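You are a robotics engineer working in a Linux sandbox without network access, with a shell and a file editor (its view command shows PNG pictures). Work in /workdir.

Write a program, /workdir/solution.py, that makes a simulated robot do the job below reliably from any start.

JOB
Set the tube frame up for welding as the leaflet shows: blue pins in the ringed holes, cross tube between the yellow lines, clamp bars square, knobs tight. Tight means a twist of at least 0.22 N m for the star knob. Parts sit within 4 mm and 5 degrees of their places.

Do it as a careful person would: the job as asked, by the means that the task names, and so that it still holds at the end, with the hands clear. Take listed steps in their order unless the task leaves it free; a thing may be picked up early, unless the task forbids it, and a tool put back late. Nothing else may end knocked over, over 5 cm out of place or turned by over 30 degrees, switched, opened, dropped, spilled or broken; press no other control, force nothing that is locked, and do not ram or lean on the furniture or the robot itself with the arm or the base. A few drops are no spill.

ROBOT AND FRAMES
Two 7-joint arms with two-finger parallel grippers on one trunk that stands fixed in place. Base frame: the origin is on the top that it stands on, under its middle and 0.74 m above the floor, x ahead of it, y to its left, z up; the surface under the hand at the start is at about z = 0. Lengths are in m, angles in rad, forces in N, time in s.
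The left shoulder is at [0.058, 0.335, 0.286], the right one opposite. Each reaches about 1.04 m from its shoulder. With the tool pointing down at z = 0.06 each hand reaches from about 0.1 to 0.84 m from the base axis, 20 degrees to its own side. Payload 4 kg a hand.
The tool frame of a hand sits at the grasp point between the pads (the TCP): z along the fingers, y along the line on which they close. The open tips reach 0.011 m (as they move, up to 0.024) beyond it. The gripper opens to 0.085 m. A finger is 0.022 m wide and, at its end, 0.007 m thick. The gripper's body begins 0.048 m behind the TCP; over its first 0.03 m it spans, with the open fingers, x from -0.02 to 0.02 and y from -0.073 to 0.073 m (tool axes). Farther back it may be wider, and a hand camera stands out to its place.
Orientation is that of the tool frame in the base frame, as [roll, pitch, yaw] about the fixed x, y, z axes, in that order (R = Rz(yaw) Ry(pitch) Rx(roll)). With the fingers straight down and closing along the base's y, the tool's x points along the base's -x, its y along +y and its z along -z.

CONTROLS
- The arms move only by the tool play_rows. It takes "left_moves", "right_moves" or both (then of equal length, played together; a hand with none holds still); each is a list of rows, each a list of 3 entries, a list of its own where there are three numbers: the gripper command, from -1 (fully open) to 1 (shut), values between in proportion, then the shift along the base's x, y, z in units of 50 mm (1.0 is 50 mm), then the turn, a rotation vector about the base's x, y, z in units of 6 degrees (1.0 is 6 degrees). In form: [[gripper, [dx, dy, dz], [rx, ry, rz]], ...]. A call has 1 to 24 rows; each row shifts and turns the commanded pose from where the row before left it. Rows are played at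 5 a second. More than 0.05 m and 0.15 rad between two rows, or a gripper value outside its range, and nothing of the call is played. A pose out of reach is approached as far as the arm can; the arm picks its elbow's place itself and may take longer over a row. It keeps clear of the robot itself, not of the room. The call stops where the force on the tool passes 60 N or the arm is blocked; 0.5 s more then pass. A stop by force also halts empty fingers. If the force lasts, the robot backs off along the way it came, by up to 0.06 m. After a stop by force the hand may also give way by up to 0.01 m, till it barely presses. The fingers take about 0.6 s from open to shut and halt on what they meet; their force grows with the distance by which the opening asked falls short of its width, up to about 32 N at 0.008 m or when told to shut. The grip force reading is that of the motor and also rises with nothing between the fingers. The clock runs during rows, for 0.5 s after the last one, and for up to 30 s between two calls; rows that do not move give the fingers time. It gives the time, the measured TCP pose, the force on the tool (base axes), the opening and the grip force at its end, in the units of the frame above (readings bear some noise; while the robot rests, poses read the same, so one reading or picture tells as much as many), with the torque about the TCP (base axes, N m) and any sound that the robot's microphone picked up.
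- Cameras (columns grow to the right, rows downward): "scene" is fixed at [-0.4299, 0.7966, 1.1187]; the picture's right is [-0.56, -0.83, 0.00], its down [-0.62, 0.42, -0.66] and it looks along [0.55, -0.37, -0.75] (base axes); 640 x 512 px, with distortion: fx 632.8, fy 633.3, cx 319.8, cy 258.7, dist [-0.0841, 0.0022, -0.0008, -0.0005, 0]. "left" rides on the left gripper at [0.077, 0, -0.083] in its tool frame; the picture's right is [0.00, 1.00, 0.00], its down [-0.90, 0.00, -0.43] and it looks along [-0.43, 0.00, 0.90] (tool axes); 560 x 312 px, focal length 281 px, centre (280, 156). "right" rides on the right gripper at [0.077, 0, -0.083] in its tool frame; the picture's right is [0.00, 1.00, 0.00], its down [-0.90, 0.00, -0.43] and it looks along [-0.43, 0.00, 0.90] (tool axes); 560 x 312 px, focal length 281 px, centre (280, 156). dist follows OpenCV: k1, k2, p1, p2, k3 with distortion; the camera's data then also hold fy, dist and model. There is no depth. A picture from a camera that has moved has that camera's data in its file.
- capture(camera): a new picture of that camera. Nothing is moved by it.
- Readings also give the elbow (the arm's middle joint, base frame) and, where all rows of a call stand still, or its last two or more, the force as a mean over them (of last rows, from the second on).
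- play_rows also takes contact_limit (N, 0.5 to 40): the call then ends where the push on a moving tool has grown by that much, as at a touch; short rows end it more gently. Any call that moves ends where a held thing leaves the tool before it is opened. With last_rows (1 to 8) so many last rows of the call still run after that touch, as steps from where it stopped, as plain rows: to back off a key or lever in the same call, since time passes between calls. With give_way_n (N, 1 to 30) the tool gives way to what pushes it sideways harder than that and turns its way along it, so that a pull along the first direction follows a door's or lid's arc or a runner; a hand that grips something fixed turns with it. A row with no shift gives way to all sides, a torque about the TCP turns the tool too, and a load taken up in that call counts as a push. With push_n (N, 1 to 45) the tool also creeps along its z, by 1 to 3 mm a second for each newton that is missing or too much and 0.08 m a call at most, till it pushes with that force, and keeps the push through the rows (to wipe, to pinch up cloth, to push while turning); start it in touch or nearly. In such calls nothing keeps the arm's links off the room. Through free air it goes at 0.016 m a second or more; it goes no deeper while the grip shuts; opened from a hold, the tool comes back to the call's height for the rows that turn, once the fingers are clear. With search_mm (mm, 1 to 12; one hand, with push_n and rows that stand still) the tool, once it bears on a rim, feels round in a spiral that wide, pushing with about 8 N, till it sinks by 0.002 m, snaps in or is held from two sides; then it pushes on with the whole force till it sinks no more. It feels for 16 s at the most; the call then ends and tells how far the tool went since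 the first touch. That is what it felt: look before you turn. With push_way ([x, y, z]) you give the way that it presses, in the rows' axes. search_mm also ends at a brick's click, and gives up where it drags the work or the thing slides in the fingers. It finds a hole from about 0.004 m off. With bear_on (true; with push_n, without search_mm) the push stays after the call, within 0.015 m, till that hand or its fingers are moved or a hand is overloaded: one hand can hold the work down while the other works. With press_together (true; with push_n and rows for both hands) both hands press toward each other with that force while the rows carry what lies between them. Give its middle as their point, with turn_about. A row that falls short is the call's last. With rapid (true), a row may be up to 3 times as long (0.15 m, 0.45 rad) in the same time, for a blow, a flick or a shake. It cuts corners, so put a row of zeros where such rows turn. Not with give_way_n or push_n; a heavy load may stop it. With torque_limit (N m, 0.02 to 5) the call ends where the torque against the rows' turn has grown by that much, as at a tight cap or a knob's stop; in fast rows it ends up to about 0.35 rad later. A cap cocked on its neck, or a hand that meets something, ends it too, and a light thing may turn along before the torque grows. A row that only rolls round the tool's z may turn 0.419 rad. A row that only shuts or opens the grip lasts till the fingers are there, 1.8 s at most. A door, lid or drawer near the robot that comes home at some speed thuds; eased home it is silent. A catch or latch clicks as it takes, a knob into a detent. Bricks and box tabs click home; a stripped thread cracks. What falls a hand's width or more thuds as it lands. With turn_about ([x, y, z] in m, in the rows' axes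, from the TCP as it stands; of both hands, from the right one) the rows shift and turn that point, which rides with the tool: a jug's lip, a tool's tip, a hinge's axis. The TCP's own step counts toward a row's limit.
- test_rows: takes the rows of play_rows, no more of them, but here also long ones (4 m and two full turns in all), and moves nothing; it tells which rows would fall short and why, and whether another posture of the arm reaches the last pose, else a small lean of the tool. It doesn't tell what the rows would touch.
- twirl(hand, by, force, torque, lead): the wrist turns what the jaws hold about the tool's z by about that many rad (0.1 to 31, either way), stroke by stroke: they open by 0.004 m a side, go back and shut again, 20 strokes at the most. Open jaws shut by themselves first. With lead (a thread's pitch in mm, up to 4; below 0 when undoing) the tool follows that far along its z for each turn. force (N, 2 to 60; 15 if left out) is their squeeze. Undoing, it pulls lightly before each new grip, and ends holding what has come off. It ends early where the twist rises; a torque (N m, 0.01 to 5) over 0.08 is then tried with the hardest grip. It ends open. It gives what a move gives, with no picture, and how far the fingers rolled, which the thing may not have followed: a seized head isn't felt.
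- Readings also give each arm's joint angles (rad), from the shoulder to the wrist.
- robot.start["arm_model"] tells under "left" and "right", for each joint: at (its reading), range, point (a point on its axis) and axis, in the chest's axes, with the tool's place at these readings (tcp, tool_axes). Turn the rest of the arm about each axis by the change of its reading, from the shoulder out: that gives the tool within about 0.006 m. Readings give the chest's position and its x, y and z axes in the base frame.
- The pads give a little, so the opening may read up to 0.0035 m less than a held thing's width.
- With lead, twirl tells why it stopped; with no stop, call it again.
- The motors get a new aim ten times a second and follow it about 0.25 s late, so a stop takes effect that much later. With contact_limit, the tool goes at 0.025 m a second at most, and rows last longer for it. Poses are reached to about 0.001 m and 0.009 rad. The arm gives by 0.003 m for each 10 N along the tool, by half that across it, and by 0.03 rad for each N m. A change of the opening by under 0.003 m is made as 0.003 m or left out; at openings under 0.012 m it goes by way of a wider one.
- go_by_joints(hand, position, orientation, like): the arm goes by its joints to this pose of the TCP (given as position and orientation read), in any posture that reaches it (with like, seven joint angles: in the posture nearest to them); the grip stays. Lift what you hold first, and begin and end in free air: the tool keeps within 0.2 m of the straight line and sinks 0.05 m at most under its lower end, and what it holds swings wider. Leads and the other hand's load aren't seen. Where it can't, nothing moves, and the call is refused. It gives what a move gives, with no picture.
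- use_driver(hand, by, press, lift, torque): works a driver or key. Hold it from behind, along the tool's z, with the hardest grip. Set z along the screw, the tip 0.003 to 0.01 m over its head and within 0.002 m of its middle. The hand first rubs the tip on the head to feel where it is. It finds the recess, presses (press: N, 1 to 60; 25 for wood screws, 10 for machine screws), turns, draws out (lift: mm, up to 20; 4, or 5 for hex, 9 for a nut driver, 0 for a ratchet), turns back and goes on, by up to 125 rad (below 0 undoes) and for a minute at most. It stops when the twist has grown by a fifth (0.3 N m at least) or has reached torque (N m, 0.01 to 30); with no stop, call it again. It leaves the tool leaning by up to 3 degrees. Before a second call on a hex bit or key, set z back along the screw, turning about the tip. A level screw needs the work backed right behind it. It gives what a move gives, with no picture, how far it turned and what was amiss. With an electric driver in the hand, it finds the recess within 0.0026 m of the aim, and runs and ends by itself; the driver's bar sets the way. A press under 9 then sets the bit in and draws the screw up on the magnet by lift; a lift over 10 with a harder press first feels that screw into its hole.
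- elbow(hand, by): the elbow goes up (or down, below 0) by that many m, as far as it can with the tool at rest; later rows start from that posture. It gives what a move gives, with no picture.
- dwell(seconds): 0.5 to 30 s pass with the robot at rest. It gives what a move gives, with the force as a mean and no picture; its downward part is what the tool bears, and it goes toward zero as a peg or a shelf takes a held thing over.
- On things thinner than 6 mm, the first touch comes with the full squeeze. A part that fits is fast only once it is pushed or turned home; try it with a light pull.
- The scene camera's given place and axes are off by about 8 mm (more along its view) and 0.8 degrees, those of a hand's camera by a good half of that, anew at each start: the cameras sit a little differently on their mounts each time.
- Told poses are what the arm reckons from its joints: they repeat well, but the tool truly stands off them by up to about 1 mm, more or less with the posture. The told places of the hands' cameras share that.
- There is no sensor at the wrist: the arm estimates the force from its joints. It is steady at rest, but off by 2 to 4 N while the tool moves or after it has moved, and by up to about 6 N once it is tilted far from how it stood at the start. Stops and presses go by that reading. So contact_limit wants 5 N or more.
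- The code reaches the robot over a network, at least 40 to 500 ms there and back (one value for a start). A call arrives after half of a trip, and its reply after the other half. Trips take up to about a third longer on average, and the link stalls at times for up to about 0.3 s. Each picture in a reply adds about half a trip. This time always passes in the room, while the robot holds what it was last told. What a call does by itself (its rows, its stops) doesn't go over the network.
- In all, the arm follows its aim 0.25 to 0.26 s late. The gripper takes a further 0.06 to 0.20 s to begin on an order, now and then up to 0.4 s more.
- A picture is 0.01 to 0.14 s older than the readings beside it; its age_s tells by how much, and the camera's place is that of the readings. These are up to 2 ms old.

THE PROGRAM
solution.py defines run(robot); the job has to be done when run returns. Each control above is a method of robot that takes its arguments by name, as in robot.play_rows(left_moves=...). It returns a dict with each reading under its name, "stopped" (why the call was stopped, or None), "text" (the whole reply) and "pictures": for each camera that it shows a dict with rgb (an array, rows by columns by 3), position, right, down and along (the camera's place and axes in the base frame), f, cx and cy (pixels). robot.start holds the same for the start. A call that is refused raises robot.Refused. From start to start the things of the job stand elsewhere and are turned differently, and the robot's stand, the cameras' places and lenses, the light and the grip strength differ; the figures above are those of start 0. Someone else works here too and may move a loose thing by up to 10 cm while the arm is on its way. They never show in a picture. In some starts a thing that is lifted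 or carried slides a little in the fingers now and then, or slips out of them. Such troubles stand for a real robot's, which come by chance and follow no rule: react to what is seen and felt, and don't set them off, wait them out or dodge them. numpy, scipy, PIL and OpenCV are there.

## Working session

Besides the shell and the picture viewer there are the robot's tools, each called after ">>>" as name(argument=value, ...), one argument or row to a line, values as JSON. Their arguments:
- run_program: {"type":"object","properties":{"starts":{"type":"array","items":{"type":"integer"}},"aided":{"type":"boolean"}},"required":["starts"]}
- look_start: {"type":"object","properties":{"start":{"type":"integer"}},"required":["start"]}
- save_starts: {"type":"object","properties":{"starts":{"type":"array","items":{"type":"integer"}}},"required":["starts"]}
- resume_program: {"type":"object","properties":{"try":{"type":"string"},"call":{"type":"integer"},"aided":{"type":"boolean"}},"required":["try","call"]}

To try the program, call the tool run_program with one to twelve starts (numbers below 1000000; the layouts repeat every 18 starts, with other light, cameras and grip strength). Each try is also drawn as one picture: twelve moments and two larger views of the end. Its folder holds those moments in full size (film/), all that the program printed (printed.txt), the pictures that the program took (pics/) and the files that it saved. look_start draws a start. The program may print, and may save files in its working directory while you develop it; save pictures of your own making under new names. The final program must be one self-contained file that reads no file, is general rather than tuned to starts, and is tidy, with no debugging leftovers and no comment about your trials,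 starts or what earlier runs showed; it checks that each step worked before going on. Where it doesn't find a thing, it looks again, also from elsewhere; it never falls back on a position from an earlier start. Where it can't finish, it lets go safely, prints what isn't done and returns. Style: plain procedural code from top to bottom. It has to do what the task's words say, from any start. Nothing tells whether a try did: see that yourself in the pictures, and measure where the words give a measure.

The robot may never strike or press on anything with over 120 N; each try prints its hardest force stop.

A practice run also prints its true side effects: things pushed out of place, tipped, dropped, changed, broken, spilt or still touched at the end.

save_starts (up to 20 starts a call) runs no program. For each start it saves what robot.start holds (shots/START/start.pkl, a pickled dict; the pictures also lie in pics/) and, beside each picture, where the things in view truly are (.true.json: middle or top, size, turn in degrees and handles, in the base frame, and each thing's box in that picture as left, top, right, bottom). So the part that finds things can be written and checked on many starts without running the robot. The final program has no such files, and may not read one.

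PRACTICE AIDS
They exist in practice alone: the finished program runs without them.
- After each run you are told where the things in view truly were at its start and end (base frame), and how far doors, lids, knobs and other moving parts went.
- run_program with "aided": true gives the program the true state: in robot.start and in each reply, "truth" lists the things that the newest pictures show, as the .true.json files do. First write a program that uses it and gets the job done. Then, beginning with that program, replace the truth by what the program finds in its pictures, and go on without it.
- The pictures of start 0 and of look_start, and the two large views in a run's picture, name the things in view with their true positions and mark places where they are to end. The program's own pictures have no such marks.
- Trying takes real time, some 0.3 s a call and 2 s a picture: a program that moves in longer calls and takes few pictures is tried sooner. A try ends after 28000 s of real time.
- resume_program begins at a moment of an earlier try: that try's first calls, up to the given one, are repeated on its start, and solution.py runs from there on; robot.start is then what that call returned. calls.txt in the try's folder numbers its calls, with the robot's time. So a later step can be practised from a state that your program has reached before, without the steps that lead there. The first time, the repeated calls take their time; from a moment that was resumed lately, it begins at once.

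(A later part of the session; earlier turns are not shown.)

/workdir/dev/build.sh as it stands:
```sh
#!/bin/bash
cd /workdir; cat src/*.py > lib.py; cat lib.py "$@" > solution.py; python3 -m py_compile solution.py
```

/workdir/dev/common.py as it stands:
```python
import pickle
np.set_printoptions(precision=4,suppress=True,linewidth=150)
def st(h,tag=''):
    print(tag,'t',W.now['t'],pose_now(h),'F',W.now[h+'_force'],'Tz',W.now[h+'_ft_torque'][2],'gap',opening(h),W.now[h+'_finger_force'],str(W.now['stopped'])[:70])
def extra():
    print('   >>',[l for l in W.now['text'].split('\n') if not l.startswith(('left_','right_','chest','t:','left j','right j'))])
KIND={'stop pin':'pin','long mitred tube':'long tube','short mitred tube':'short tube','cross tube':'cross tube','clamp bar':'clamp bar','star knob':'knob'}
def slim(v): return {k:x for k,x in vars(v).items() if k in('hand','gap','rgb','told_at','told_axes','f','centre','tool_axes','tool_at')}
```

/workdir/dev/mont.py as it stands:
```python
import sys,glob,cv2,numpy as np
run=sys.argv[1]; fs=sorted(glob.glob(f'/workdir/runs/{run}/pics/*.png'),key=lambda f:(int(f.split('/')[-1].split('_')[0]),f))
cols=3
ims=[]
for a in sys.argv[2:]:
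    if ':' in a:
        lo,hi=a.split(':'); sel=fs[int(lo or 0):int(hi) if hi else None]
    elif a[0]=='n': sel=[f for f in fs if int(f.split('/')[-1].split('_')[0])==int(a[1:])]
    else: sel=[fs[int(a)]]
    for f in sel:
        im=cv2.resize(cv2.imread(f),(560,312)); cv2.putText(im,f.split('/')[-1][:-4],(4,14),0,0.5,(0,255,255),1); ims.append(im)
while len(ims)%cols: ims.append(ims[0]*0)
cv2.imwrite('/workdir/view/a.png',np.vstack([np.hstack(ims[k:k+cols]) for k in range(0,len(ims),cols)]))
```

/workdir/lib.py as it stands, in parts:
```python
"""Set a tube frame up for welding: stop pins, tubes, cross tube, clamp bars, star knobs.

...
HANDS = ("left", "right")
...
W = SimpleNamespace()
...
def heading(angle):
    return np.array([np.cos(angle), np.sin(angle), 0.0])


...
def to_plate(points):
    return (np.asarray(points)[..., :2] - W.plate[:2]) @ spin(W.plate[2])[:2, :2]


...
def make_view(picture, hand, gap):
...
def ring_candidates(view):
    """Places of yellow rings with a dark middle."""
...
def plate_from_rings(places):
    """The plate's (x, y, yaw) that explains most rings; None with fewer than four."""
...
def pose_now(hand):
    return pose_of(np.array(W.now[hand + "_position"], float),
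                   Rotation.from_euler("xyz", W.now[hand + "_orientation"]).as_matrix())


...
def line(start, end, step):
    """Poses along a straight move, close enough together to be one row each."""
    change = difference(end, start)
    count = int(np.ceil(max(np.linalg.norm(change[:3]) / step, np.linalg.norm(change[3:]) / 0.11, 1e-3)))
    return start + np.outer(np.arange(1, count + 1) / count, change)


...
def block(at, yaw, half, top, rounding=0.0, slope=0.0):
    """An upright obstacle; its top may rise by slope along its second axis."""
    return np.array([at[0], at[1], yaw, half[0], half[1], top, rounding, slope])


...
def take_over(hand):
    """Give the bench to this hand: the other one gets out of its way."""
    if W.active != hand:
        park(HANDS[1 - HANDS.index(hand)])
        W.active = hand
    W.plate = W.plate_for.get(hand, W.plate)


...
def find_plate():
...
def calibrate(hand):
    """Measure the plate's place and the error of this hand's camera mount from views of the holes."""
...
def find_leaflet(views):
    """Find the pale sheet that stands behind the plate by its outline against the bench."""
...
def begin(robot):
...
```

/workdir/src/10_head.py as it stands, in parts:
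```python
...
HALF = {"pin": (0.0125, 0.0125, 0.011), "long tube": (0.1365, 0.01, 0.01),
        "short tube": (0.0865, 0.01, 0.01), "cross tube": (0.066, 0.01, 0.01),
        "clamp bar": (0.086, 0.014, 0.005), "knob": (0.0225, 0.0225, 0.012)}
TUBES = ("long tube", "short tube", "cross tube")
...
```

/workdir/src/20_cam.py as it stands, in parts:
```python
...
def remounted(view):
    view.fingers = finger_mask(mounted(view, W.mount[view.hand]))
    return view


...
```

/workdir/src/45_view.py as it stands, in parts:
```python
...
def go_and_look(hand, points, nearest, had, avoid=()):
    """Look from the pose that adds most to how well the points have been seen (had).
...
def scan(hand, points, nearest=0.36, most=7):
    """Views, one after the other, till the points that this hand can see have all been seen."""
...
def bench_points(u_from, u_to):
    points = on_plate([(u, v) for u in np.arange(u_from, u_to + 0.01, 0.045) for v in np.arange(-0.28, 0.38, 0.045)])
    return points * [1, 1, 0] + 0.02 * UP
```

View /workdir/view/a.png

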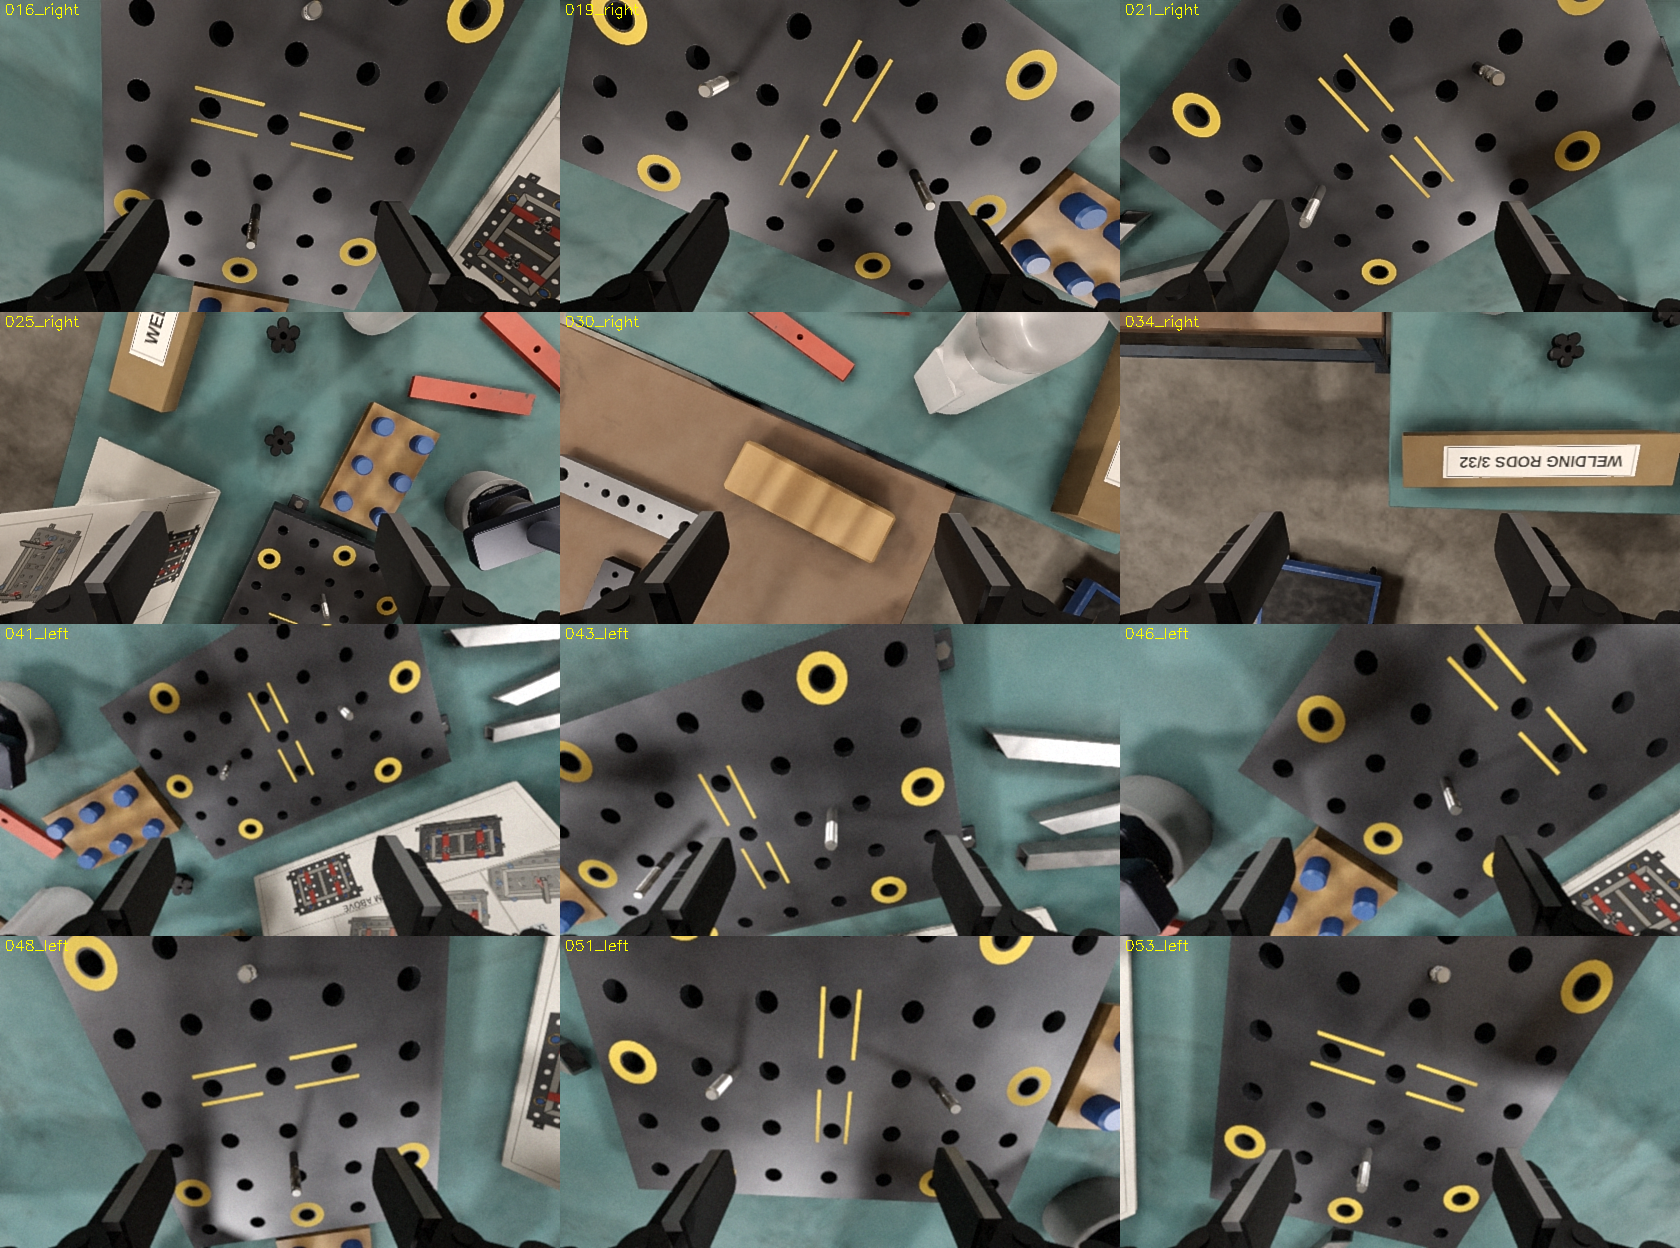

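```bash
cd /workdir; cat > /tmp/r.py <<'E'
import json,glob,numpy as np,pickle
np.set_printoptions(precision=3,suppress=True,linewidth=170)
import matplotlib
E
python3 -c "import matplotlib; print(matplotlib.__version__)"; ls shots/0 shots/0/pics; python3 - <<'E'
import json,glob
for f in glob.glob('/workdir/shots/6/pics/*scene.true.json'):
    d=json.load(open(f)); 
    for x in (d if isinstance(d,list) else d.items()): print(str(x)[:260])
E
cat dev/plates.py | head -30
```

```text
shots/0:
pics
start.pkl

shots/0/pics:
000_left.json
000_left.png
000_left.true.json
000_right.json
000_right.png
000_right.true.json
000_scene.json
000_scene.png
000_scene.true.json
('time_s', 0.0)
('things', [{'name': 'stop pin', 'centre': [0.152, -0.048, 0.025], 'size': [0.025, 0.025, 0.038], 'yaw': -136.0, 'tilt': 0, 'foot_top_z': [0.006, 0.044], 'box': [421, 308, 431, 319]}, {'name': 'stop pin', 'centre': [0.11, -0.089, 0.025], 'size': [0.025, 0.025,
import sys; sys.path.insert(0,'/workdir')
from lib import *
import pickle,json
W.mount={h:np.zeros(7) for h in HANDS}
for s in range(18):
    d=pickle.load(open(f'shots/{s}/start.pkl','rb'))
    pl=np.vstack([ring_candidates(make_view(d['pictures'][h],h)) for h in HANDS])
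    p=plate_from_rings(pl)
    print(s,len(pl),None if p is None else (p*[1,1,57.3]).round(3),end=' ')
    if p is None: print(); continue
    W.plate=p
    th={}
    for c in ['scene','left','right']:
        for t in json.load(open(f'shots/{s}/pics/000_{c}.true.json'))['things']:
            th[(t['name'],tuple(t['centre']))]=t
    for k in sorted(th):
        t=th[k]
        if t['name'] in('leaflet','welding wire pack','welding rod pack','beech pin block'): print(t['name'][-9:],to_plate(t['centre']).round(3),round(t['yaw']-p[2]*57.3),end='; ')
    print()Traceback (most recent call last):
  File "<string>", line 1, in <module>
    import matplotlib; print(matplotlib.__version__)
    ^^^^^^^^^^^^^^^^^
ModuleNotFoundError: No module named 'matplotlib'
```

```bash
cd /workdir; cat > dev/where.py <<'E'
import sys; sys.path.insert(0,'/workdir')
from lib import *
import pickle,json
np.set_printoptions(precision=3,suppress=True,linewidth=200)
W.mount={h:np.zeros(6) for h in HANDS}
img=np.full((800,1500,3),255,np.uint8)
def px(uv): return (int(750+uv[0]*1000),int(450-uv[1]*1000))
col={'stop pin':(255,0,0),'clamp bar':(0,0,255),'star knob':(0,0,0),'long mitred tube':(0,160,0),'short mitred tube':(0,200,200),'cross tube':(200,0,200)}
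names=set()
for s in range(18):
    d=pickle.load(open(f'shots/{s}/start.pkl','rb'))
    pl=np.vstack([ring_candidates(make_view(d['pictures'][h],h,0.085)) for h in HANDS])
    p=plate_from_rings(pl)
    if p is None: print(s,'none'); continue
    W.plate=p
    th={}
    for c in ['scene','left','right']:
        for t in json.load(open(f'shots/{s}/pics/000_{c}.true.json'))['things']:
            th[(t['name'],tuple(t['centre']))]=t
    for k,t in th.items():
        names.add(t['name'])
        if t['name'] in col:
            c=np.array(t['centre']); L=max(t['size'][:2])/2; a=np.radians(t['yaw']+(90 if t['name']=='clamp bar' else 0))
            cv2.line(img,px(to_plate(c+L*heading(a))),px(to_plate(c-L*heading(a))),col[t['name']],2)
cv2.rectangle(img,px((-.175,-.125)),px((.175,.125)),(0,0,0),1)
for u in np.arange(-.7,.71,.1): cv2.line(img,px((u,-.35)),px((u,.45)),(200,200,200),1); cv2.putText(img,'%.1f'%u,px((u,-.33)),0,.5,(0,0,0))
for v in np.arange(-.3,.41,.1): cv2.line(img,px((-.75,v)),px((.75,v)),(200,200,200),1); cv2.putText(img,'%.1f'%v,px((-.74,v)),0,.5,(0,0,0))
cv2.imwrite('view/b.png',img); print(names)
E
python3 dev/where.py
```

```text
15 none
{'clamp bar', 'short mitred tube', 'cross tube', 'long mitred tube', 'leaflet', 'star knob', 'beech pin block', 'welding wire pack', 'stop pin'}
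```

View /workdir/view/b.png

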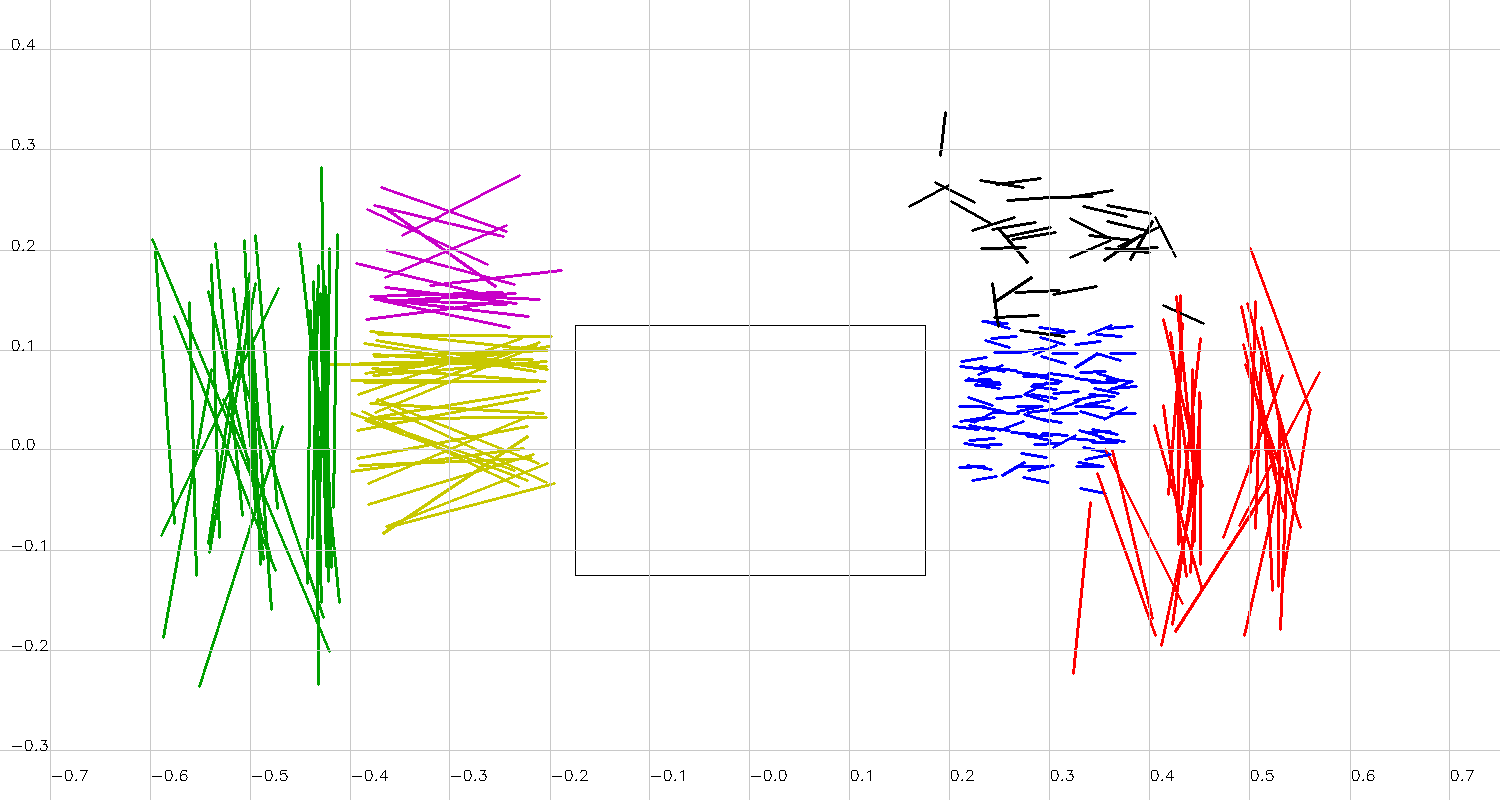

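```bash
cd /workdir; ls runs/007_start1/pics/*.png | wc -l; ls runs/008_start1/pics/*.png | wc -l; ls runs/008_start1/pics/*.png | xargs -n1 basename | tr '\n' ' '; python3 dev/mont.py 008_start1 3:15
```

```text
47
28
271_left.png 282_left.png 284_left.png 288_left.png 294_right.png 303_right.png 305_right.png 310_right.png 314_right.png 327_right.png 334_right.png 338_right.png 341_right.png 353_right.png 358_right.png 360_right.png 363_right.png 366_right.png 369_right.png 371_right.png 374_right.png 377_right.png 388_right.png 390_right.png 392_right.png 394_right.png 397_right.png 399_right.png 
```

View /workdir/view/a.png

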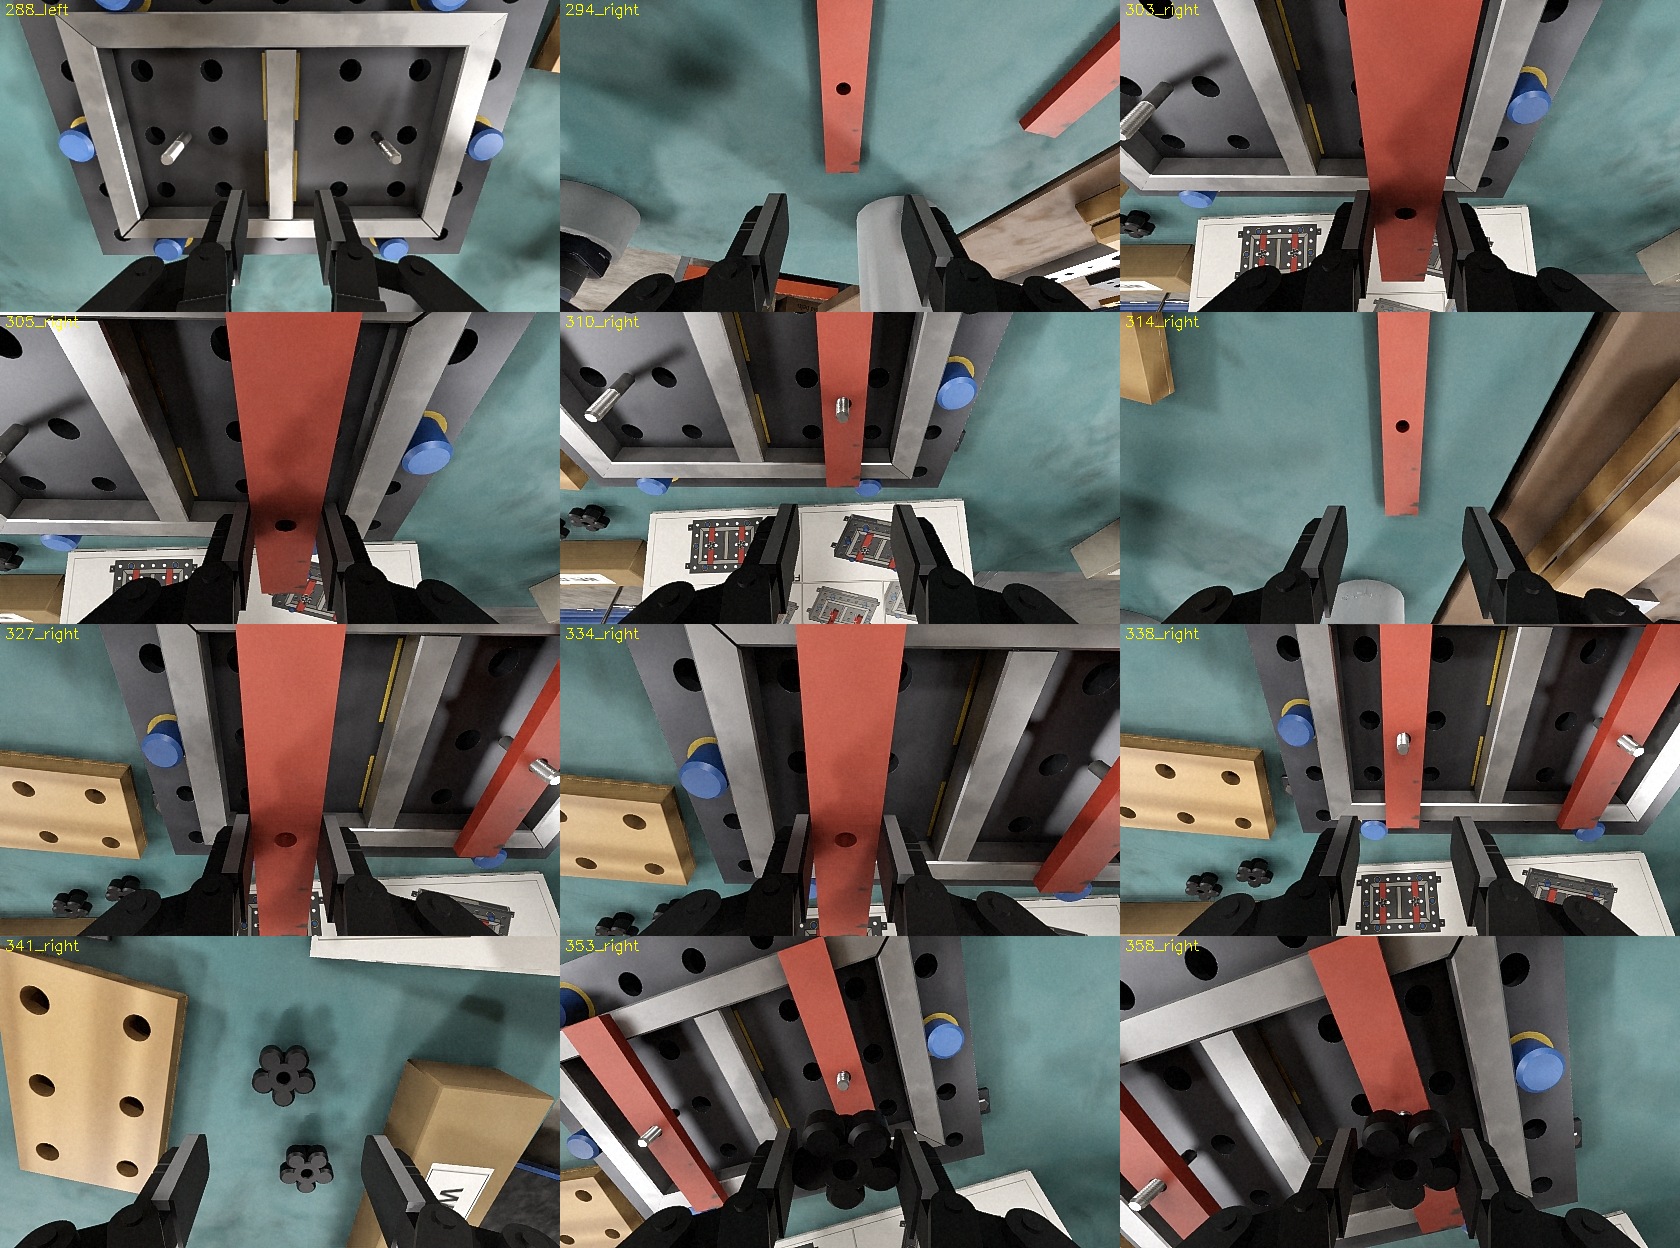

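```bash
cd /workdir; cat > dev/t5.py <<'E'

def part_block(part): return block(part.at,0,(0,0),0.04,0.02)
def in_pin_block(part): return False
def run(robot):
    begin(robot); out={'truth':list(robot.start['truth'])}
    take_over('right'); v0=find_plate()
    for h,(a,b) in (('right',(0.19,0.6)),('left',(-0.6,-0.19))):
        take_over(h)
        views=calibrate(h)
        if h=='right':
            views.append(remounted(v0)); W.leaflet=find_leaflet(views)
        n=len(views)
        for v in scan(h,bench_points(a,b)):
            views.append(v); print(h,pose_now(h),W.now[h+'_joint angles']); out['truth']+=W.now['truth']
        out['truth']+=robot.dwell(seconds=0.5)['truth']
        m=len(views)
        th={(t['name'],tuple(t['centre'])):t for t in out['truth'] if t['name'] in KIND}
        done=[]
        for t in th.values():
            k=KIND[t['name']]; c=np.array(t['centre'])
            if (k in TUBES)!=(h=='left') or any(k==k2 and np.linalg.norm(c-c2)<(0.11 if k=='pin' else 0.01) for k2,c2 in done): continue
            done.append((k,c))
            ax=heading(np.radians(t['yaw']+(90 if k=='clamp bar' else 0)))
            pts=np.array([c+s*HALF[k][0]*ax for s in (-1,-.5,0,.5,1)])
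            v,sh=go_and_look(h,pts,0.22,np.zeros(5))
            print(k,c,None if v is None else (pose_now(h),sh))
            if v is not None: views.append(v)
        out[h]=(W.plate,W.mount[h],n,m,[slim(v) for v in views])
    out['leaflet']=W.leaflet
    pickle.dump(out,open('survey.pkl','wb'))
    print(' '*3000)
E
sed -i 's/for v in np.arange(-0.28, 0.38, 0.045)/for v in np.arange(-0.22, 0.33, 0.045)/' src/45_view.py; dev/build.sh dev/common.py dev/t5.py
```

```text
(no output)
```

>>> run_program(
  starts=[18,19,20,21,22,23,24,25,26],
  aided=true,
)

```text
start 18: the program ran to its end; ended at 165 s after 90 calls; force stops 0; side effects: none; picture: runs/010_start18/film.png
truly, at the start (base frame, m): stop pin middle [0.398, -0.046, 0.025], turned -90.0 degrees; stop pin middle [0.399, -0.104, 0.025], turned -90.0 degrees; stop pin middle [0.399, -0.162, 0.025], turned -90.0 degrees; stop pin middle [0.458, -0.045, 0.025], turned -90.0 degrees; stop pin middle [0.459, -0.103, 0.025], turned -90.0 degrees; stop pin middle [0.459, -0.161, 0.025], turned -90.0 degrees; long mitred tube middle [0.312, 0.617, 0.01], turned 18.0 degrees; short mitred tube middle [0.268, 0.474, 0.01], turned -99.0 degrees; clamp bar middle [0.455, -0.232, 0.005], turned -83.0 degrees; long mitred tube middle [0.301, 0.681, 0.01], turned 14.0 degrees; short mitred tube middle [0.351, 0.477, 0.01], turned -74.0 degrees; clamp bar middle [0.454, -0.322, 0.005], turned -65.0 degrees; cross tube middle [0.41, 0.486, 0.01], turned -85.0 degrees; star knob middle [0.678, 0.051, 0.012], turned -175.0 degrees; star knob middle [0.551, -0.11, 0.012], turned 112.0 degrees; beech pin block middle [0.429, -0.104, 0.011], turned -90.0 degrees
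truly, at the end (base frame, m): stop pin middle [0.398, -0.046, 0.025], turned -90.0 degrees; stop pin middle [0.399, -0.104, 0.025], turned -90.0 degrees; stop pin middle [0.399, -0.162, 0.025], turned -90.0 degrees; stop pin middle [0.458, -0.045, 0.025], turned -90.0 degrees; stop pin middle [0.459, -0.103, 0.025], turned -90.0 degrees; stop pin middle [0.459, -0.161, 0.025], turned -90.0 degrees; long mitred tube middle [0.312, 0.617, 0.01], turned 18.0 degrees; short mitred tube middle [0.268, 0.474, 0.01], turned -99.0 degrees; clamp bar middle [0.455, -0.232, 0.005], turned -83.0 degrees; long mitred tube middle [0.301, 0.681, 0.01], turned 14.0 degrees; short mitred tube middle [0.351, 0.477, 0.01], turned -74.0 degrees; clamp bar middle [0.454, -0.322, 0.005], turned -65.0 degrees; cross tube middle [0.41, 0.486, 0.01], turned -85.0 degrees; star knob middle [0.678, 0.051, 0.012], turned -175.0 degrees; star knob middle [0.551, -0.11, 0.012], turned 112.0 degrees; leaflet middle [0.577, 0.331, 0.133], turned -78.0 degrees

start 19: the program ran to its end; ended at 150 s after 90 calls; force stops 0; side effects: none; picture: runs/010_start19/film.png
truly, at the start (base frame, m): stop pin middle [0.394, -0.104, 0.025], turned -109.0 degrees; stop pin middle [0.375, -0.158, 0.025], turned -109.0 degrees; stop pin middle [0.355, -0.213, 0.025], turned -109.0 degrees; stop pin middle [0.45, -0.124, 0.025], turned -109.0 degrees; stop pin middle [0.431, -0.178, 0.025], turned -109.0 degrees; stop pin middle [0.412, -0.233, 0.025], turned -109.0 degrees; long mitred tube middle [0.499, 0.549, 0.01], turned -12.0 degrees; short mitred tube middle [0.387, 0.427, 0.01], turned -88.0 degrees; clamp bar middle [0.218, -0.225, 0.005], turned -76.0 degrees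; long mitred tube middle [0.545, 0.653, 0.01], turned -11.0 degrees; short mitred tube middle [0.52, 0.41, 0.01], turned -83.0 degrees; clamp bar middle [0.301, -0.38, 0.005], turned -92.0 degrees; cross tube middle [0.596, 0.4, 0.01], turned -110.0 degrees; star knob middle [0.54, -0.164, 0.012], turned -94.0 degrees; star knob middle [0.554, -0.246, 0.012], turned -93.0 degrees; beech pin block middle [0.403, -0.168, 0.011], turned -109.0 degrees
truly, at the end (base frame, m): stop pin middle [0.394, -0.104, 0.025], turned -109.0 degrees; stop pin middle [0.375, -0.158, 0.025], turned -109.0 degrees; stop pin middle [0.355, -0.213, 0.025], turned -109.0 degrees; stop pin middle [0.45, -0.124, 0.025], turned -109.0 degrees; stop pin middle [0.431, -0.178, 0.025], turned -109.0 degrees; stop pin middle [0.412, -0.233, 0.025], turned -109.0 degrees; long mitred tube middle [0.499, 0.549, 0.01], turned -12.0 degrees; short mitred tube middle [0.387, 0.427, 0.01], turned -88.0 degrees; clamp bar middle [0.218, -0.225, 0.005], turned -76.0 degrees; long mitred tube middle [0.545, 0.653, 0.01], turned -11.0 degrees; short mitred tube middle [0.52, 0.41, 0.01], turned -83.0 degrees; clamp bar middle [0.301, -0.38, 0.005], turned -92.0 degrees; cross tube middle [0.596, 0.4, 0.01], turned -110.0 degrees; star knob middle [0.54, -0.164, 0.012], turned -94.0 degrees; star knob middle [0.554, -0.246, 0.012], turned -93.0 degrees; leaflet middle [0.683, 0.105, 0.133], turned -98.0 degrees

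start 20: the program crashed; ended at 9 s after 5 calls; force stops 0; side effects: none; picture: runs/010_start20/film.png
truly, at the start (base frame, m): stop pin middle [0.189, 0.032, 0.025], turned -135.0 degrees; stop pin middle [0.148, -0.009, 0.025], turned -135.0 degrees; stop pin middle [0.107, -0.05, 0.025], turned -135.0 degrees; stop pin middle [0.232, -0.01, 0.025], turned -135.0 degrees; stop pin middle [0.191, -0.051, 0.025], turned -135.0 degrees; stop pin middle [0.15, -0.092, 0.025], turned -135.0 degrees; long mitred tube middle [0.747, 0.398, 0.01], turned -54.0 degrees; short mitred tube middle [0.664, 0.272, 0.01], turned -149.0 degrees; clamp bar middle [0.082, -0.159, 0.005], turned -146.0 degrees; long mitred tube middle [0.896, 0.379, 0.01], turned -33.0 degrees; short mitred tube middle [0.702, 0.216, 0.01], turned -152.0 degrees; clamp bar middle [-0.06, -0.107, 0.005], turned -143.0 degrees; cross tube middle [0.787, 0.115, 0.01], turned -165.0 degrees; star knob middle [0.254, -0.12, 0.012], turned -143.0 degrees; star knob middle [0.205, -0.236, 0.012], turned -112.0 degrees; leaflet middle [0.554, -0.072, 0.133], turned -149.0 degrees
truly, at the end (base frame, m): stop pin middle [0.189, 0.032, 0.025], turned -135.0 degrees; stop pin middle [0.148, -0.009, 0.025], turned -135.0 degrees; stop pin middle [0.107, -0.05, 0.025], turned -135.0 degrees; stop pin middle [0.232, -0.01, 0.025], turned -135.0 degrees; stop pin middle [0.191, -0.051, 0.025], turned -135.0 degrees; stop pin middle [0.15, -0.092, 0.025], turned -135.0 degrees; long mitred tube middle [0.747, 0.398, 0.01], turned -54.0 degrees; short mitred tube middle [0.664, 0.272, 0.01], turned -149.0 degrees; clamp bar middle [0.082, -0.159, 0.005], turned -146.0 degrees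; long mitred tube middle [0.896, 0.379, 0.01], turned -33.0 degrees; short mitred tube middle [0.702, 0.216, 0.01], turned -152.0 degrees; clamp bar middle [-0.06, -0.107, 0.005], turned -143.0 degrees; cross tube middle [0.787, 0.115, 0.01], turned -165.0 degrees; star knob middle [0.254, -0.12, 0.012], turned -143.0 degrees; star knob middle [0.205, -0.236, 0.012], turned -112.0 degrees; leaflet middle [0.554, -0.072, 0.133], turned -149.0 degrees
Traceback (most recent call last):
  File "solution.py", line 688, in run
    views=calibrate(h)
  File "solution.py", line 614, in calibrate
    travel(hand, upright(hand, on_plate((u, v)), z, side * twist))
    ~~~~~~^^^^^^^^^^^^^^^^^^^^^^^^^^^^^^^^^^^^^^^^^^^^^^^^^^^^^^^^
  File "solution.py", line 489, in travel
    raise Trouble("no clear way for the %s hand" % hand)
<run_path>.Trouble: no clear way for the right hand

start 21: the program ran to its end; ended at 128 s after 90 calls; force stops 0; side effects: none; picture: runs/010_start21/film.png
truly, at the start (base frame, m): stop pin middle [0.391, -0.075, 0.025], turned -62.0 degrees; stop pin middle [0.418, -0.127, 0.025], turned -62.0 degrees; stop pin middle [0.445, -0.178, 0.025], turned -62.0 degrees; stop pin middle [0.444, -0.047, 0.025], turned -62.0 degrees; stop pin middle [0.471, -0.098, 0.025], turned -62.0 degrees; stop pin middle [0.498, -0.15, 0.025], turned -62.0 degrees; long mitred tube middle [0.235, 0.642, 0.01], turned 26.0 degrees; short mitred tube middle [0.329, 0.491, 0.01], turned -72.0 degrees; clamp bar middle [0.386, -0.259, 0.005], turned -82.0 degrees; long mitred tube middle [0.272, 0.735, 0.01], turned -171.0 degrees; short mitred tube middle [0.382, 0.494, 0.01], turned -81.0 degrees; clamp bar middle [0.522, -0.329, 0.005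], turned -62.0 degrees; cross tube middle [0.43, 0.515, 0.01], turned -75.0 degrees; star knob middle [0.598, -0.007, 0.012], turned -112.0 degrees; star knob middle [0.592, -0.18, 0.012], turned 158.0 degrees; leaflet middle [0.625, 0.279, 0.133], turned -84.0 degrees
truly, at the end (base frame, m): stop pin middle [0.391, -0.075, 0.025], turned -62.0 degrees; stop pin middle [0.418, -0.127, 0.025], turned -62.0 degrees; stop pin middle [0.445, -0.178, 0.025], turned -62.0 degrees; stop pin middle [0.444, -0.047, 0.025], turned -62.0 degrees; stop pin middle [0.471, -0.098, 0.025], turned -62.0 degrees; stop pin middle [0.498, -0.15, 0.025], turned -62.0 degrees; long mitred tube middle [0.235, 0.642, 0.01], turned 26.0 degrees; short mitred tube middle [0.329, 0.491, 0.01], turned -72.0 degrees; clamp bar middle [0.386, -0.259, 0.005], turned -82.0 degrees; long mitred tube middle [0.272, 0.735, 0.01], turned -171.0 degrees; short mitred tube middle [0.382, 0.494, 0.01], turned -81.0 degrees; clamp bar middle [0.522, -0.329, 0.005], turned -62.0 degrees; cross tube middle [0.43, 0.515, 0.01], turned -75.0 degrees; star knob middle [0.598, -0.007, 0.012], turned -112.0 degrees; star knob middle [0.592, -0.18, 0.012], turned 158.0 degrees; welding wire pack middle [0.556, 0.736, 0.025], turned -88.0 degrees

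start 22: the program crashed; ended at 65 s after 31 calls; force stops 0; side effects: none; picture: runs/010_start22/film.png
truly, at the start (base frame, m): stop pin middle [0.201, -0.069, 0.025], turned -164.0 degrees; stop pin middle [0.145, -0.086, 0.025], turned -164.0 degrees; stop pin middle [0.089, -0.102, 0.025], turned -164.0 degrees; stop pin middle [0.217, -0.127, 0.025], turned -164.0 degrees; stop pin middle [0.162, -0.143, 0.025], turned -164.0 degrees; stop pin middle [0.106, -0.159, 0.025], turned -164.0 degrees; long mitred tube middle [0.742, 0.316, 0.01], turned -56.0 degrees; short mitred tube middle [0.631, 0.274, 0.01], turned -167.0 degrees; clamp bar middle [0.001, -0.147, 0.005], turned -154.0 degrees; long mitred tube middle [0.806, 0.387, 0.01], turned 144.0 degrees; short mitred tube middle [0.649, 0.188, 0.01], turned -139.0 degrees; clamp bar middle [-0.08, -0.172, 0.005], turned -129.0 degrees; cross tube middle [0.707, 0.148, 0.01], turned -146.0 degrees; star knob middle [0.344, -0.199, 0.012], turned -120.0 degrees; star knob middle [0.187, -0.28, 0.012], turned -161.0 degrees; leaflet middle [0.583, -0.082, 0.133], turned -148.0 degrees
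truly, at the end (base frame, m): stop pin middle [0.201, -0.069, 0.025], turned -164.0 degrees; stop pin middle [0.145, -0.086, 0.025], turned -164.0 degrees; stop pin middle [0.089, -0.102, 0.025], turned -164.0 degrees; stop pin middle [0.217, -0.127, 0.025], turned -164.0 degrees; stop pin middle [0.162, -0.143, 0.025], turned -164.0 degrees; stop pin middle [0.106, -0.159, 0.025], turned -164.0 degrees; long mitred tube middle [0.742, 0.316, 0.01], turned -56.0 degrees; short mitred tube middle [0.631, 0.274, 0.01], turned -167.0 degrees; clamp bar middle [0.001, -0.147, 0.005], turned -154.0 degrees; long mitred tube middle [0.806, 0.387, 0.01], turned 144.0 degrees; short mitred tube middle [0.649, 0.188, 0.01], turned -139.0 degrees; clamp bar middle [-0.08, -0.172, 0.005], turned -129.0 degrees; cross tube middle [0.707, 0.148, 0.01], turned -146.0 degrees; star knob middle [0.344, -0.199, 0.012], turned -120.0 degrees; star knob middle [0.187, -0.28, 0.012], turned -161.0 degrees; beech pin block middle [0.153, -0.114, 0.011], turned -164.0 degrees
cal right [  359.1    110.8  -2570.57     0.57    -1.16    -1.52    -6.02     5.42     0.67] [22, 17, 20, 25, 24, 28, 26] 0.13229682641161067
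leaflet (np.float64(0.741461728300367), array([ 0.5853, -0.0785, -2.5706,  0.21  ,  0.0965,  0.167 ,  0.    ,  1.732 ])) [-0.088   0.2815]
right [ 0.1618 -0.1571  0.3174  1.5706 -0.201  -0.0046] [2.229, -0.232, 0.862, 1.974, 0.215, 1.522, -3.0]
right [ 0.0777  0.0947  0.3125 -1.5676  0.096  -0.0006] [1.958, 0.387, 0.644, 1.426, -0.208, 1.497, 0.26]
right [ 0.089  -0.4626  0.3122  2.3556  0.103  -0.0006] [0.328, -0.717, 0.654, 2.135, 0.356, 1.695, -0.578]
Traceback (most recent call last):
  File "solution.py", line 692, in run
    for v in scan(h,bench_points(a,b)):
             ~~~~^^^^^^^^^^^^^^^^^^^^^
  File "solution.py", line 582, in scan
    view, shown = go_and_look(hand, points, nearest, had)
                  ~~~~~~~~~~~^^^^^^^^^^^^^^^^^^^^^^^^^^^^
  File "solution.py", line 560, in go_and_look
    follow(hand, way)
    ~~~~~~^^^^^^^^^^^
  File "solution.py", line 483, in follow
    raise Trouble("the %s hand fell short" % hand)
<run_path>.Trouble: the right hand fell short

start 23: the program ran to its end; ended at 163 s after 97 calls; force stops 0; side effects: none; picture: runs/010_start23/film.png
truly, at the start (base frame, m): stop pin middle [0.284, -0.126, 0.025], turned -116.0 degrees; stop pin middle [0.259, -0.178, 0.025], turned -116.0 degrees; stop pin middle [0.234, -0.231, 0.025], turned -116.0 degrees; stop pin middle [0.338, -0.152, 0.025], turned -116.0 degrees; stop pin middle [0.313, -0.205, 0.025], turned -116.0 degrees; stop pin middle [0.288, -0.257, 0.025], turned -116.0 degrees; long mitred tube middle [0.602, 0.482, 0.01], turned -29.0 degrees; short mitred tube middle [0.512, 0.393, 0.01], turned -118.0 degrees; clamp bar middle [0.117, -0.25, 0.005], turned -120.0 degrees; long mitred tube middle [0.638, 0.54, 0.01], turned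 -28.0 degrees; short mitred tube middle [0.598, 0.336, 0.01], turned -111.0 degrees; clamp bar middle [0.103, -0.164, 0.005], turned -107.0 degrees; cross tube middle [0.641, 0.285, 0.01], turned -123.0 degrees; star knob middle [0.488, -0.183, 0.012], turned -148.0 degrees; star knob middle [0.348, -0.311, 0.012], turned -116.0 degrees; leaflet middle [0.675, 0.06, 0.133], turned -116.0 degrees
truly, at the end (base frame, m): stop pin middle [0.284, -0.126, 0.025], turned -116.0 degrees; stop pin middle [0.259, -0.178, 0.025], turned -116.0 degrees; stop pin middle [0.234, -0.231, 0.025], turned -116.0 degrees; stop pin middle [0.338, -0.152, 0.025], turned -116.0 degrees; stop pin middle [0.313, -0.205, 0.025], turned -116.0 degrees; stop pin middle [0.288, -0.257, 0.025], turned -116.0 degrees; long mitred tube middle [0.602, 0.482, 0.01], turned -29.0 degrees; short mitred tube middle [0.512, 0.393, 0.01], turned -118.0 degrees; clamp bar middle [0.117, -0.25, 0.005], turned -120.0 degrees; long mitred tube middle [0.638, 0.54, 0.01], turned -28.0 degrees; short mitred tube middle [0.598, 0.336, 0.01], turned -111.0 degrees; clamp bar middle [0.103, -0.164, 0.005], turned -107.0 degrees; cross tube middle [0.641, 0.285, 0.01], turned -123.0 degrees; star knob middle [0.488, -0.183, 0.012], turned -148.0 degrees; star knob middle [0.348, -0.311, 0.012], turned -116.0 degrees; leaflet middle [0.675, 0.06, 0.133], turned -116.0 degrees

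start 24: the program ran to its end; ended at 171 s after 93 calls; force stops 0; side effects: none; picture: runs/010_start24/film.png
truly, at the start (base frame, m): stop pin middle [0.152, -0.048, 0.025], turned -136.0 degrees; stop pin middle [0.11, -0.089, 0.025], turned -136.0 degrees; stop pin middle [0.068, -0.129, 0.025], turned -136.0 degrees; stop pin middle [0.194, -0.092, 0.025], turned -136.0 degrees; stop pin middle [0.152, -0.132, 0.025], turned -136.0 degrees; stop pin middle [0.11, -0.172, 0.025], turned -136.0 degrees; long mitred tube middle [0.569, 0.463, 0.01], turned -46.0 degrees; short mitred tube middle [0.548, 0.282, 0.01], turned -158.0 degrees; clamp bar middle [-0.025, -0.161, 0.005], turned -120.0 degrees; long mitred tube middle [0.72, 0.428, 0.01], turned -56.0 degrees; short mitred tube middle [0.628, 0.265, 0.01], turned -136.0 degrees; clamp bar middle [-0.117, -0.189, 0.005], turned -149.0 degrees; cross tube middle [0.639, 0.206, 0.01], turned -148.0 degrees; star knob middle [0.245, -0.204, 0.012], turned -103.0 degrees; star knob middle [0.191, -0.329, 0.012], turned -112.0 degrees; leaflet middle [0.578, -0.09, 0.133], turned -137.0 degrees
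truly, at the end (base frame, m): stop pin middle [0.152, -0.048, 0.025], turned -136.0 degrees; stop pin middle [0.11, -0.089, 0.025], turned -136.0 degrees; stop pin middle [0.068, -0.129, 0.025], turned -136.0 degrees; stop pin middle [0.194, -0.092, 0.025], turned -136.0 degrees; stop pin middle [0.152, -0.132, 0.025], turned -136.0 degrees; stop pin middle [0.11, -0.172, 0.025], turned -136.0 degrees; long mitred tube middle [0.569, 0.463, 0.01], turned -46.0 degrees; short mitred tube middle [0.548, 0.282, 0.01], turned -158.0 degrees; clamp bar middle [-0.025, -0.161, 0.005], turned -120.0 degrees; long mitred tube middle [0.72, 0.428, 0.01], turned -56.0 degrees; short mitred tube middle [0.628, 0.265, 0.01], turned -136.0 degrees; clamp bar middle [-0.117, -0.189, 0.005], turned -149.0 degrees; cross tube middle [0.639, 0.206, 0.01], turned -148.0 degrees; star knob middle [0.245, -0.204, 0.012], turned -103.0 degrees; star knob middle [0.191, -0.329, 0.012], turned -112.0 degrees; leaflet middle [0.578, -0.09, 0.133], turned -137.0 degrees

start 25: the program ran to its end; ended at 174 s after 97 calls; force stops 0; side effects: none; picture: runs/010_start25/film.png
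truly, at the start (base frame, m): stop pin middle [0.17, -0.058, 0.025], turned -131.0 degrees; stop pin middle [0.132, -0.102, 0.025], turned -131.0 degrees; stop pin middle [0.094, -0.146, 0.025], turned -131.0 degrees; stop pin middle [0.216, -0.098, 0.025], turned -131.0 degrees; stop pin middle [0.178, -0.142, 0.025], turned -131.0 degrees; stop pin middle [0.14, -0.185, 0.025], turned -131.0 degrees; long mitred tube middle [0.663, 0.402, 0.01], turned -50.0 degrees; short mitred tube middle [0.562, 0.318, 0.01], turned -165.0 degrees; clamp bar middle [0.02, -0.189, 0.005], turned -132.0 degrees; long mitred tube middle [0.749, 0.425, 0.01], turned -58.0 degrees; short mitred tube middle [0.607, 0.232, 0.01], turned -149.0 degrees; clamp bar middle [-0.074, -0.229, 0.005], turned -167.0 degrees; cross tube middle [0.688, 0.202, 0.01], turned -153.0 degrees; star knob middle [0.298, -0.262, 0.012], turned -132.0 degrees; star knob middle [0.196, -0.313, 0.012], turned -149.0 degrees; leaflet middle [0.524, -0.111, 0.133], turned -133.0 degrees
truly, at the end (base frame, m): stop pin middle [0.17, -0.058, 0.025], turned -131.0 degrees; stop pin middle [0.132, -0.102, 0.025], turned -131.0 degrees; stop pin middle [0.094, -0.146, 0.025], turned -131.0 degrees; stop pin middle [0.216, -0.098, 0.025], turned -131.0 degrees; stop pin middle [0.178, -0.142, 0.025], turned -131.0 degrees; stop pin middle [0.14, -0.185, 0.025], turned -131.0 degrees; long mitred tube middle [0.663, 0.402, 0.01], turned -50.0 degrees; short mitred tube middle [0.562, 0.318, 0.01], turned -165.0 degrees; clamp bar middle [0.02, -0.189, 0.005], turned -132.0 degrees; long mitred tube middle [0.749, 0.425, 0.01], turned -58.0 degrees; short mitred tube middle [0.607, 0.232, 0.01], turned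 -149.0 degrees; clamp bar middle [-0.074, -0.229, 0.005], turned -167.0 degrees; cross tube middle [0.688, 0.202, 0.01], turned -153.0 degrees; star knob middle [0.298, -0.262, 0.012], turned -132.0 degrees; star knob middle [0.196, -0.313, 0.012], turned -149.0 degrees; welding wire pack middle [0.913, 0.242, 0.025], turned -144.0 degrees

start 26: the program crashed; ended at 9 s after 5 calls; force stops 0; side effects: none; picture: runs/010_start26/film.png
truly, at the start (base frame, m): stop pin middle [0.206, -0.024, 0.025], turned -143.0 degrees; stop pin middle [0.159, -0.058, 0.025], turned -143.0 degrees; stop pin middle [0.113, -0.093, 0.025], turned -143.0 degrees; stop pin middle [0.242, -0.072, 0.025], turned -143.0 degrees; stop pin middle [0.195, -0.107, 0.025], turned -143.0 degrees; stop pin middle [0.149, -0.141, 0.025], turned -143.0 degrees; long mitred tube middle [0.666, 0.439, 0.01], turned -40.0 degrees; short mitred tube middle [0.548, 0.379, 0.01], turned 65.0 degrees; clamp bar middle [0.048, -0.173, 0.005], turned -135.0 degrees; long mitred tube middle [0.751, 0.445, 0.01], turned -37.0 degrees; short mitred tube middle [0.62, 0.309, 0.01], turned -109.0 degrees; clamp bar middle [-0.053, -0.201, 0.005], turned -134.0 degrees; cross tube middle [0.727, 0.232, 0.01], turned -167.0 degrees; star knob middle [0.264, -0.16, 0.012], turned -139.0 degrees; star knob middle [0.403, -0.229, 0.012], turned -142.0 degrees; leaflet middle [0.595, -0.057, 0.133], turned -135.0 degrees
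truly, at the end (base frame, m): stop pin middle [0.206, -0.024, 0.025], turned -143.0 degrees; stop pin middle [0.159, -0.058, 0.025], turned -143.0 degrees; stop pin middle [0.113, -0.093, 0.025], turned -143.0 degrees; stop pin middle [0.242, -0.072, 0.025], turned -143.0 degrees; stop pin middle [0.195, -0.107, 0.025], turned -143.0 degrees; stop pin middle [0.149, -0.141, 0.025], turned -143.0 degrees; long mitred tube middle [0.666, 0.439, 0.01], turned -40.0 degrees; short mitred tube middle [0.548, 0.379, 0.01], turned 65.0 degrees; clamp bar middle [0.048, -0.173, 0.005], turned -135.0 degrees; long mitred tube middle [0.751, 0.445, 0.01], turned -37.0 degrees; short mitred tube middle [0.62, 0.309, 0.01], turned -109.0 degrees; clamp bar middle [-0.053, -0.201, 0.005], turned -134.0 degrees; cross tube middle [0.727, 0.232, 0.01], turned -167.0 degrees; star knob middle [0.264, -0.16, 0.012], turned -139.0 degrees; star knob middle [0.403, -0.229, 0.012], turned -142.0 degrees; leaflet middle [0.595, -0.057, 0.133], turned -135.0 degrees
Traceback (most recent call last):
  File "solution.py", line 688, in run
    views=calibrate(h)
  File "solution.py", line 614, in calibrate
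    travel(hand, upright(hand, on_plate((u, v)), z, side * twist))
    ~~~~~~^^^^^^^^^^^^^^^^^^^^^^^^^^^^^^^^^^^^^^^^^^^^^^^^^^^^^^^^
  File "solution.py", line 489, in travel
    raise Trouble("no clear way for the %s hand" % hand)
<run_path>.Trouble: no clear way for the right hand
```

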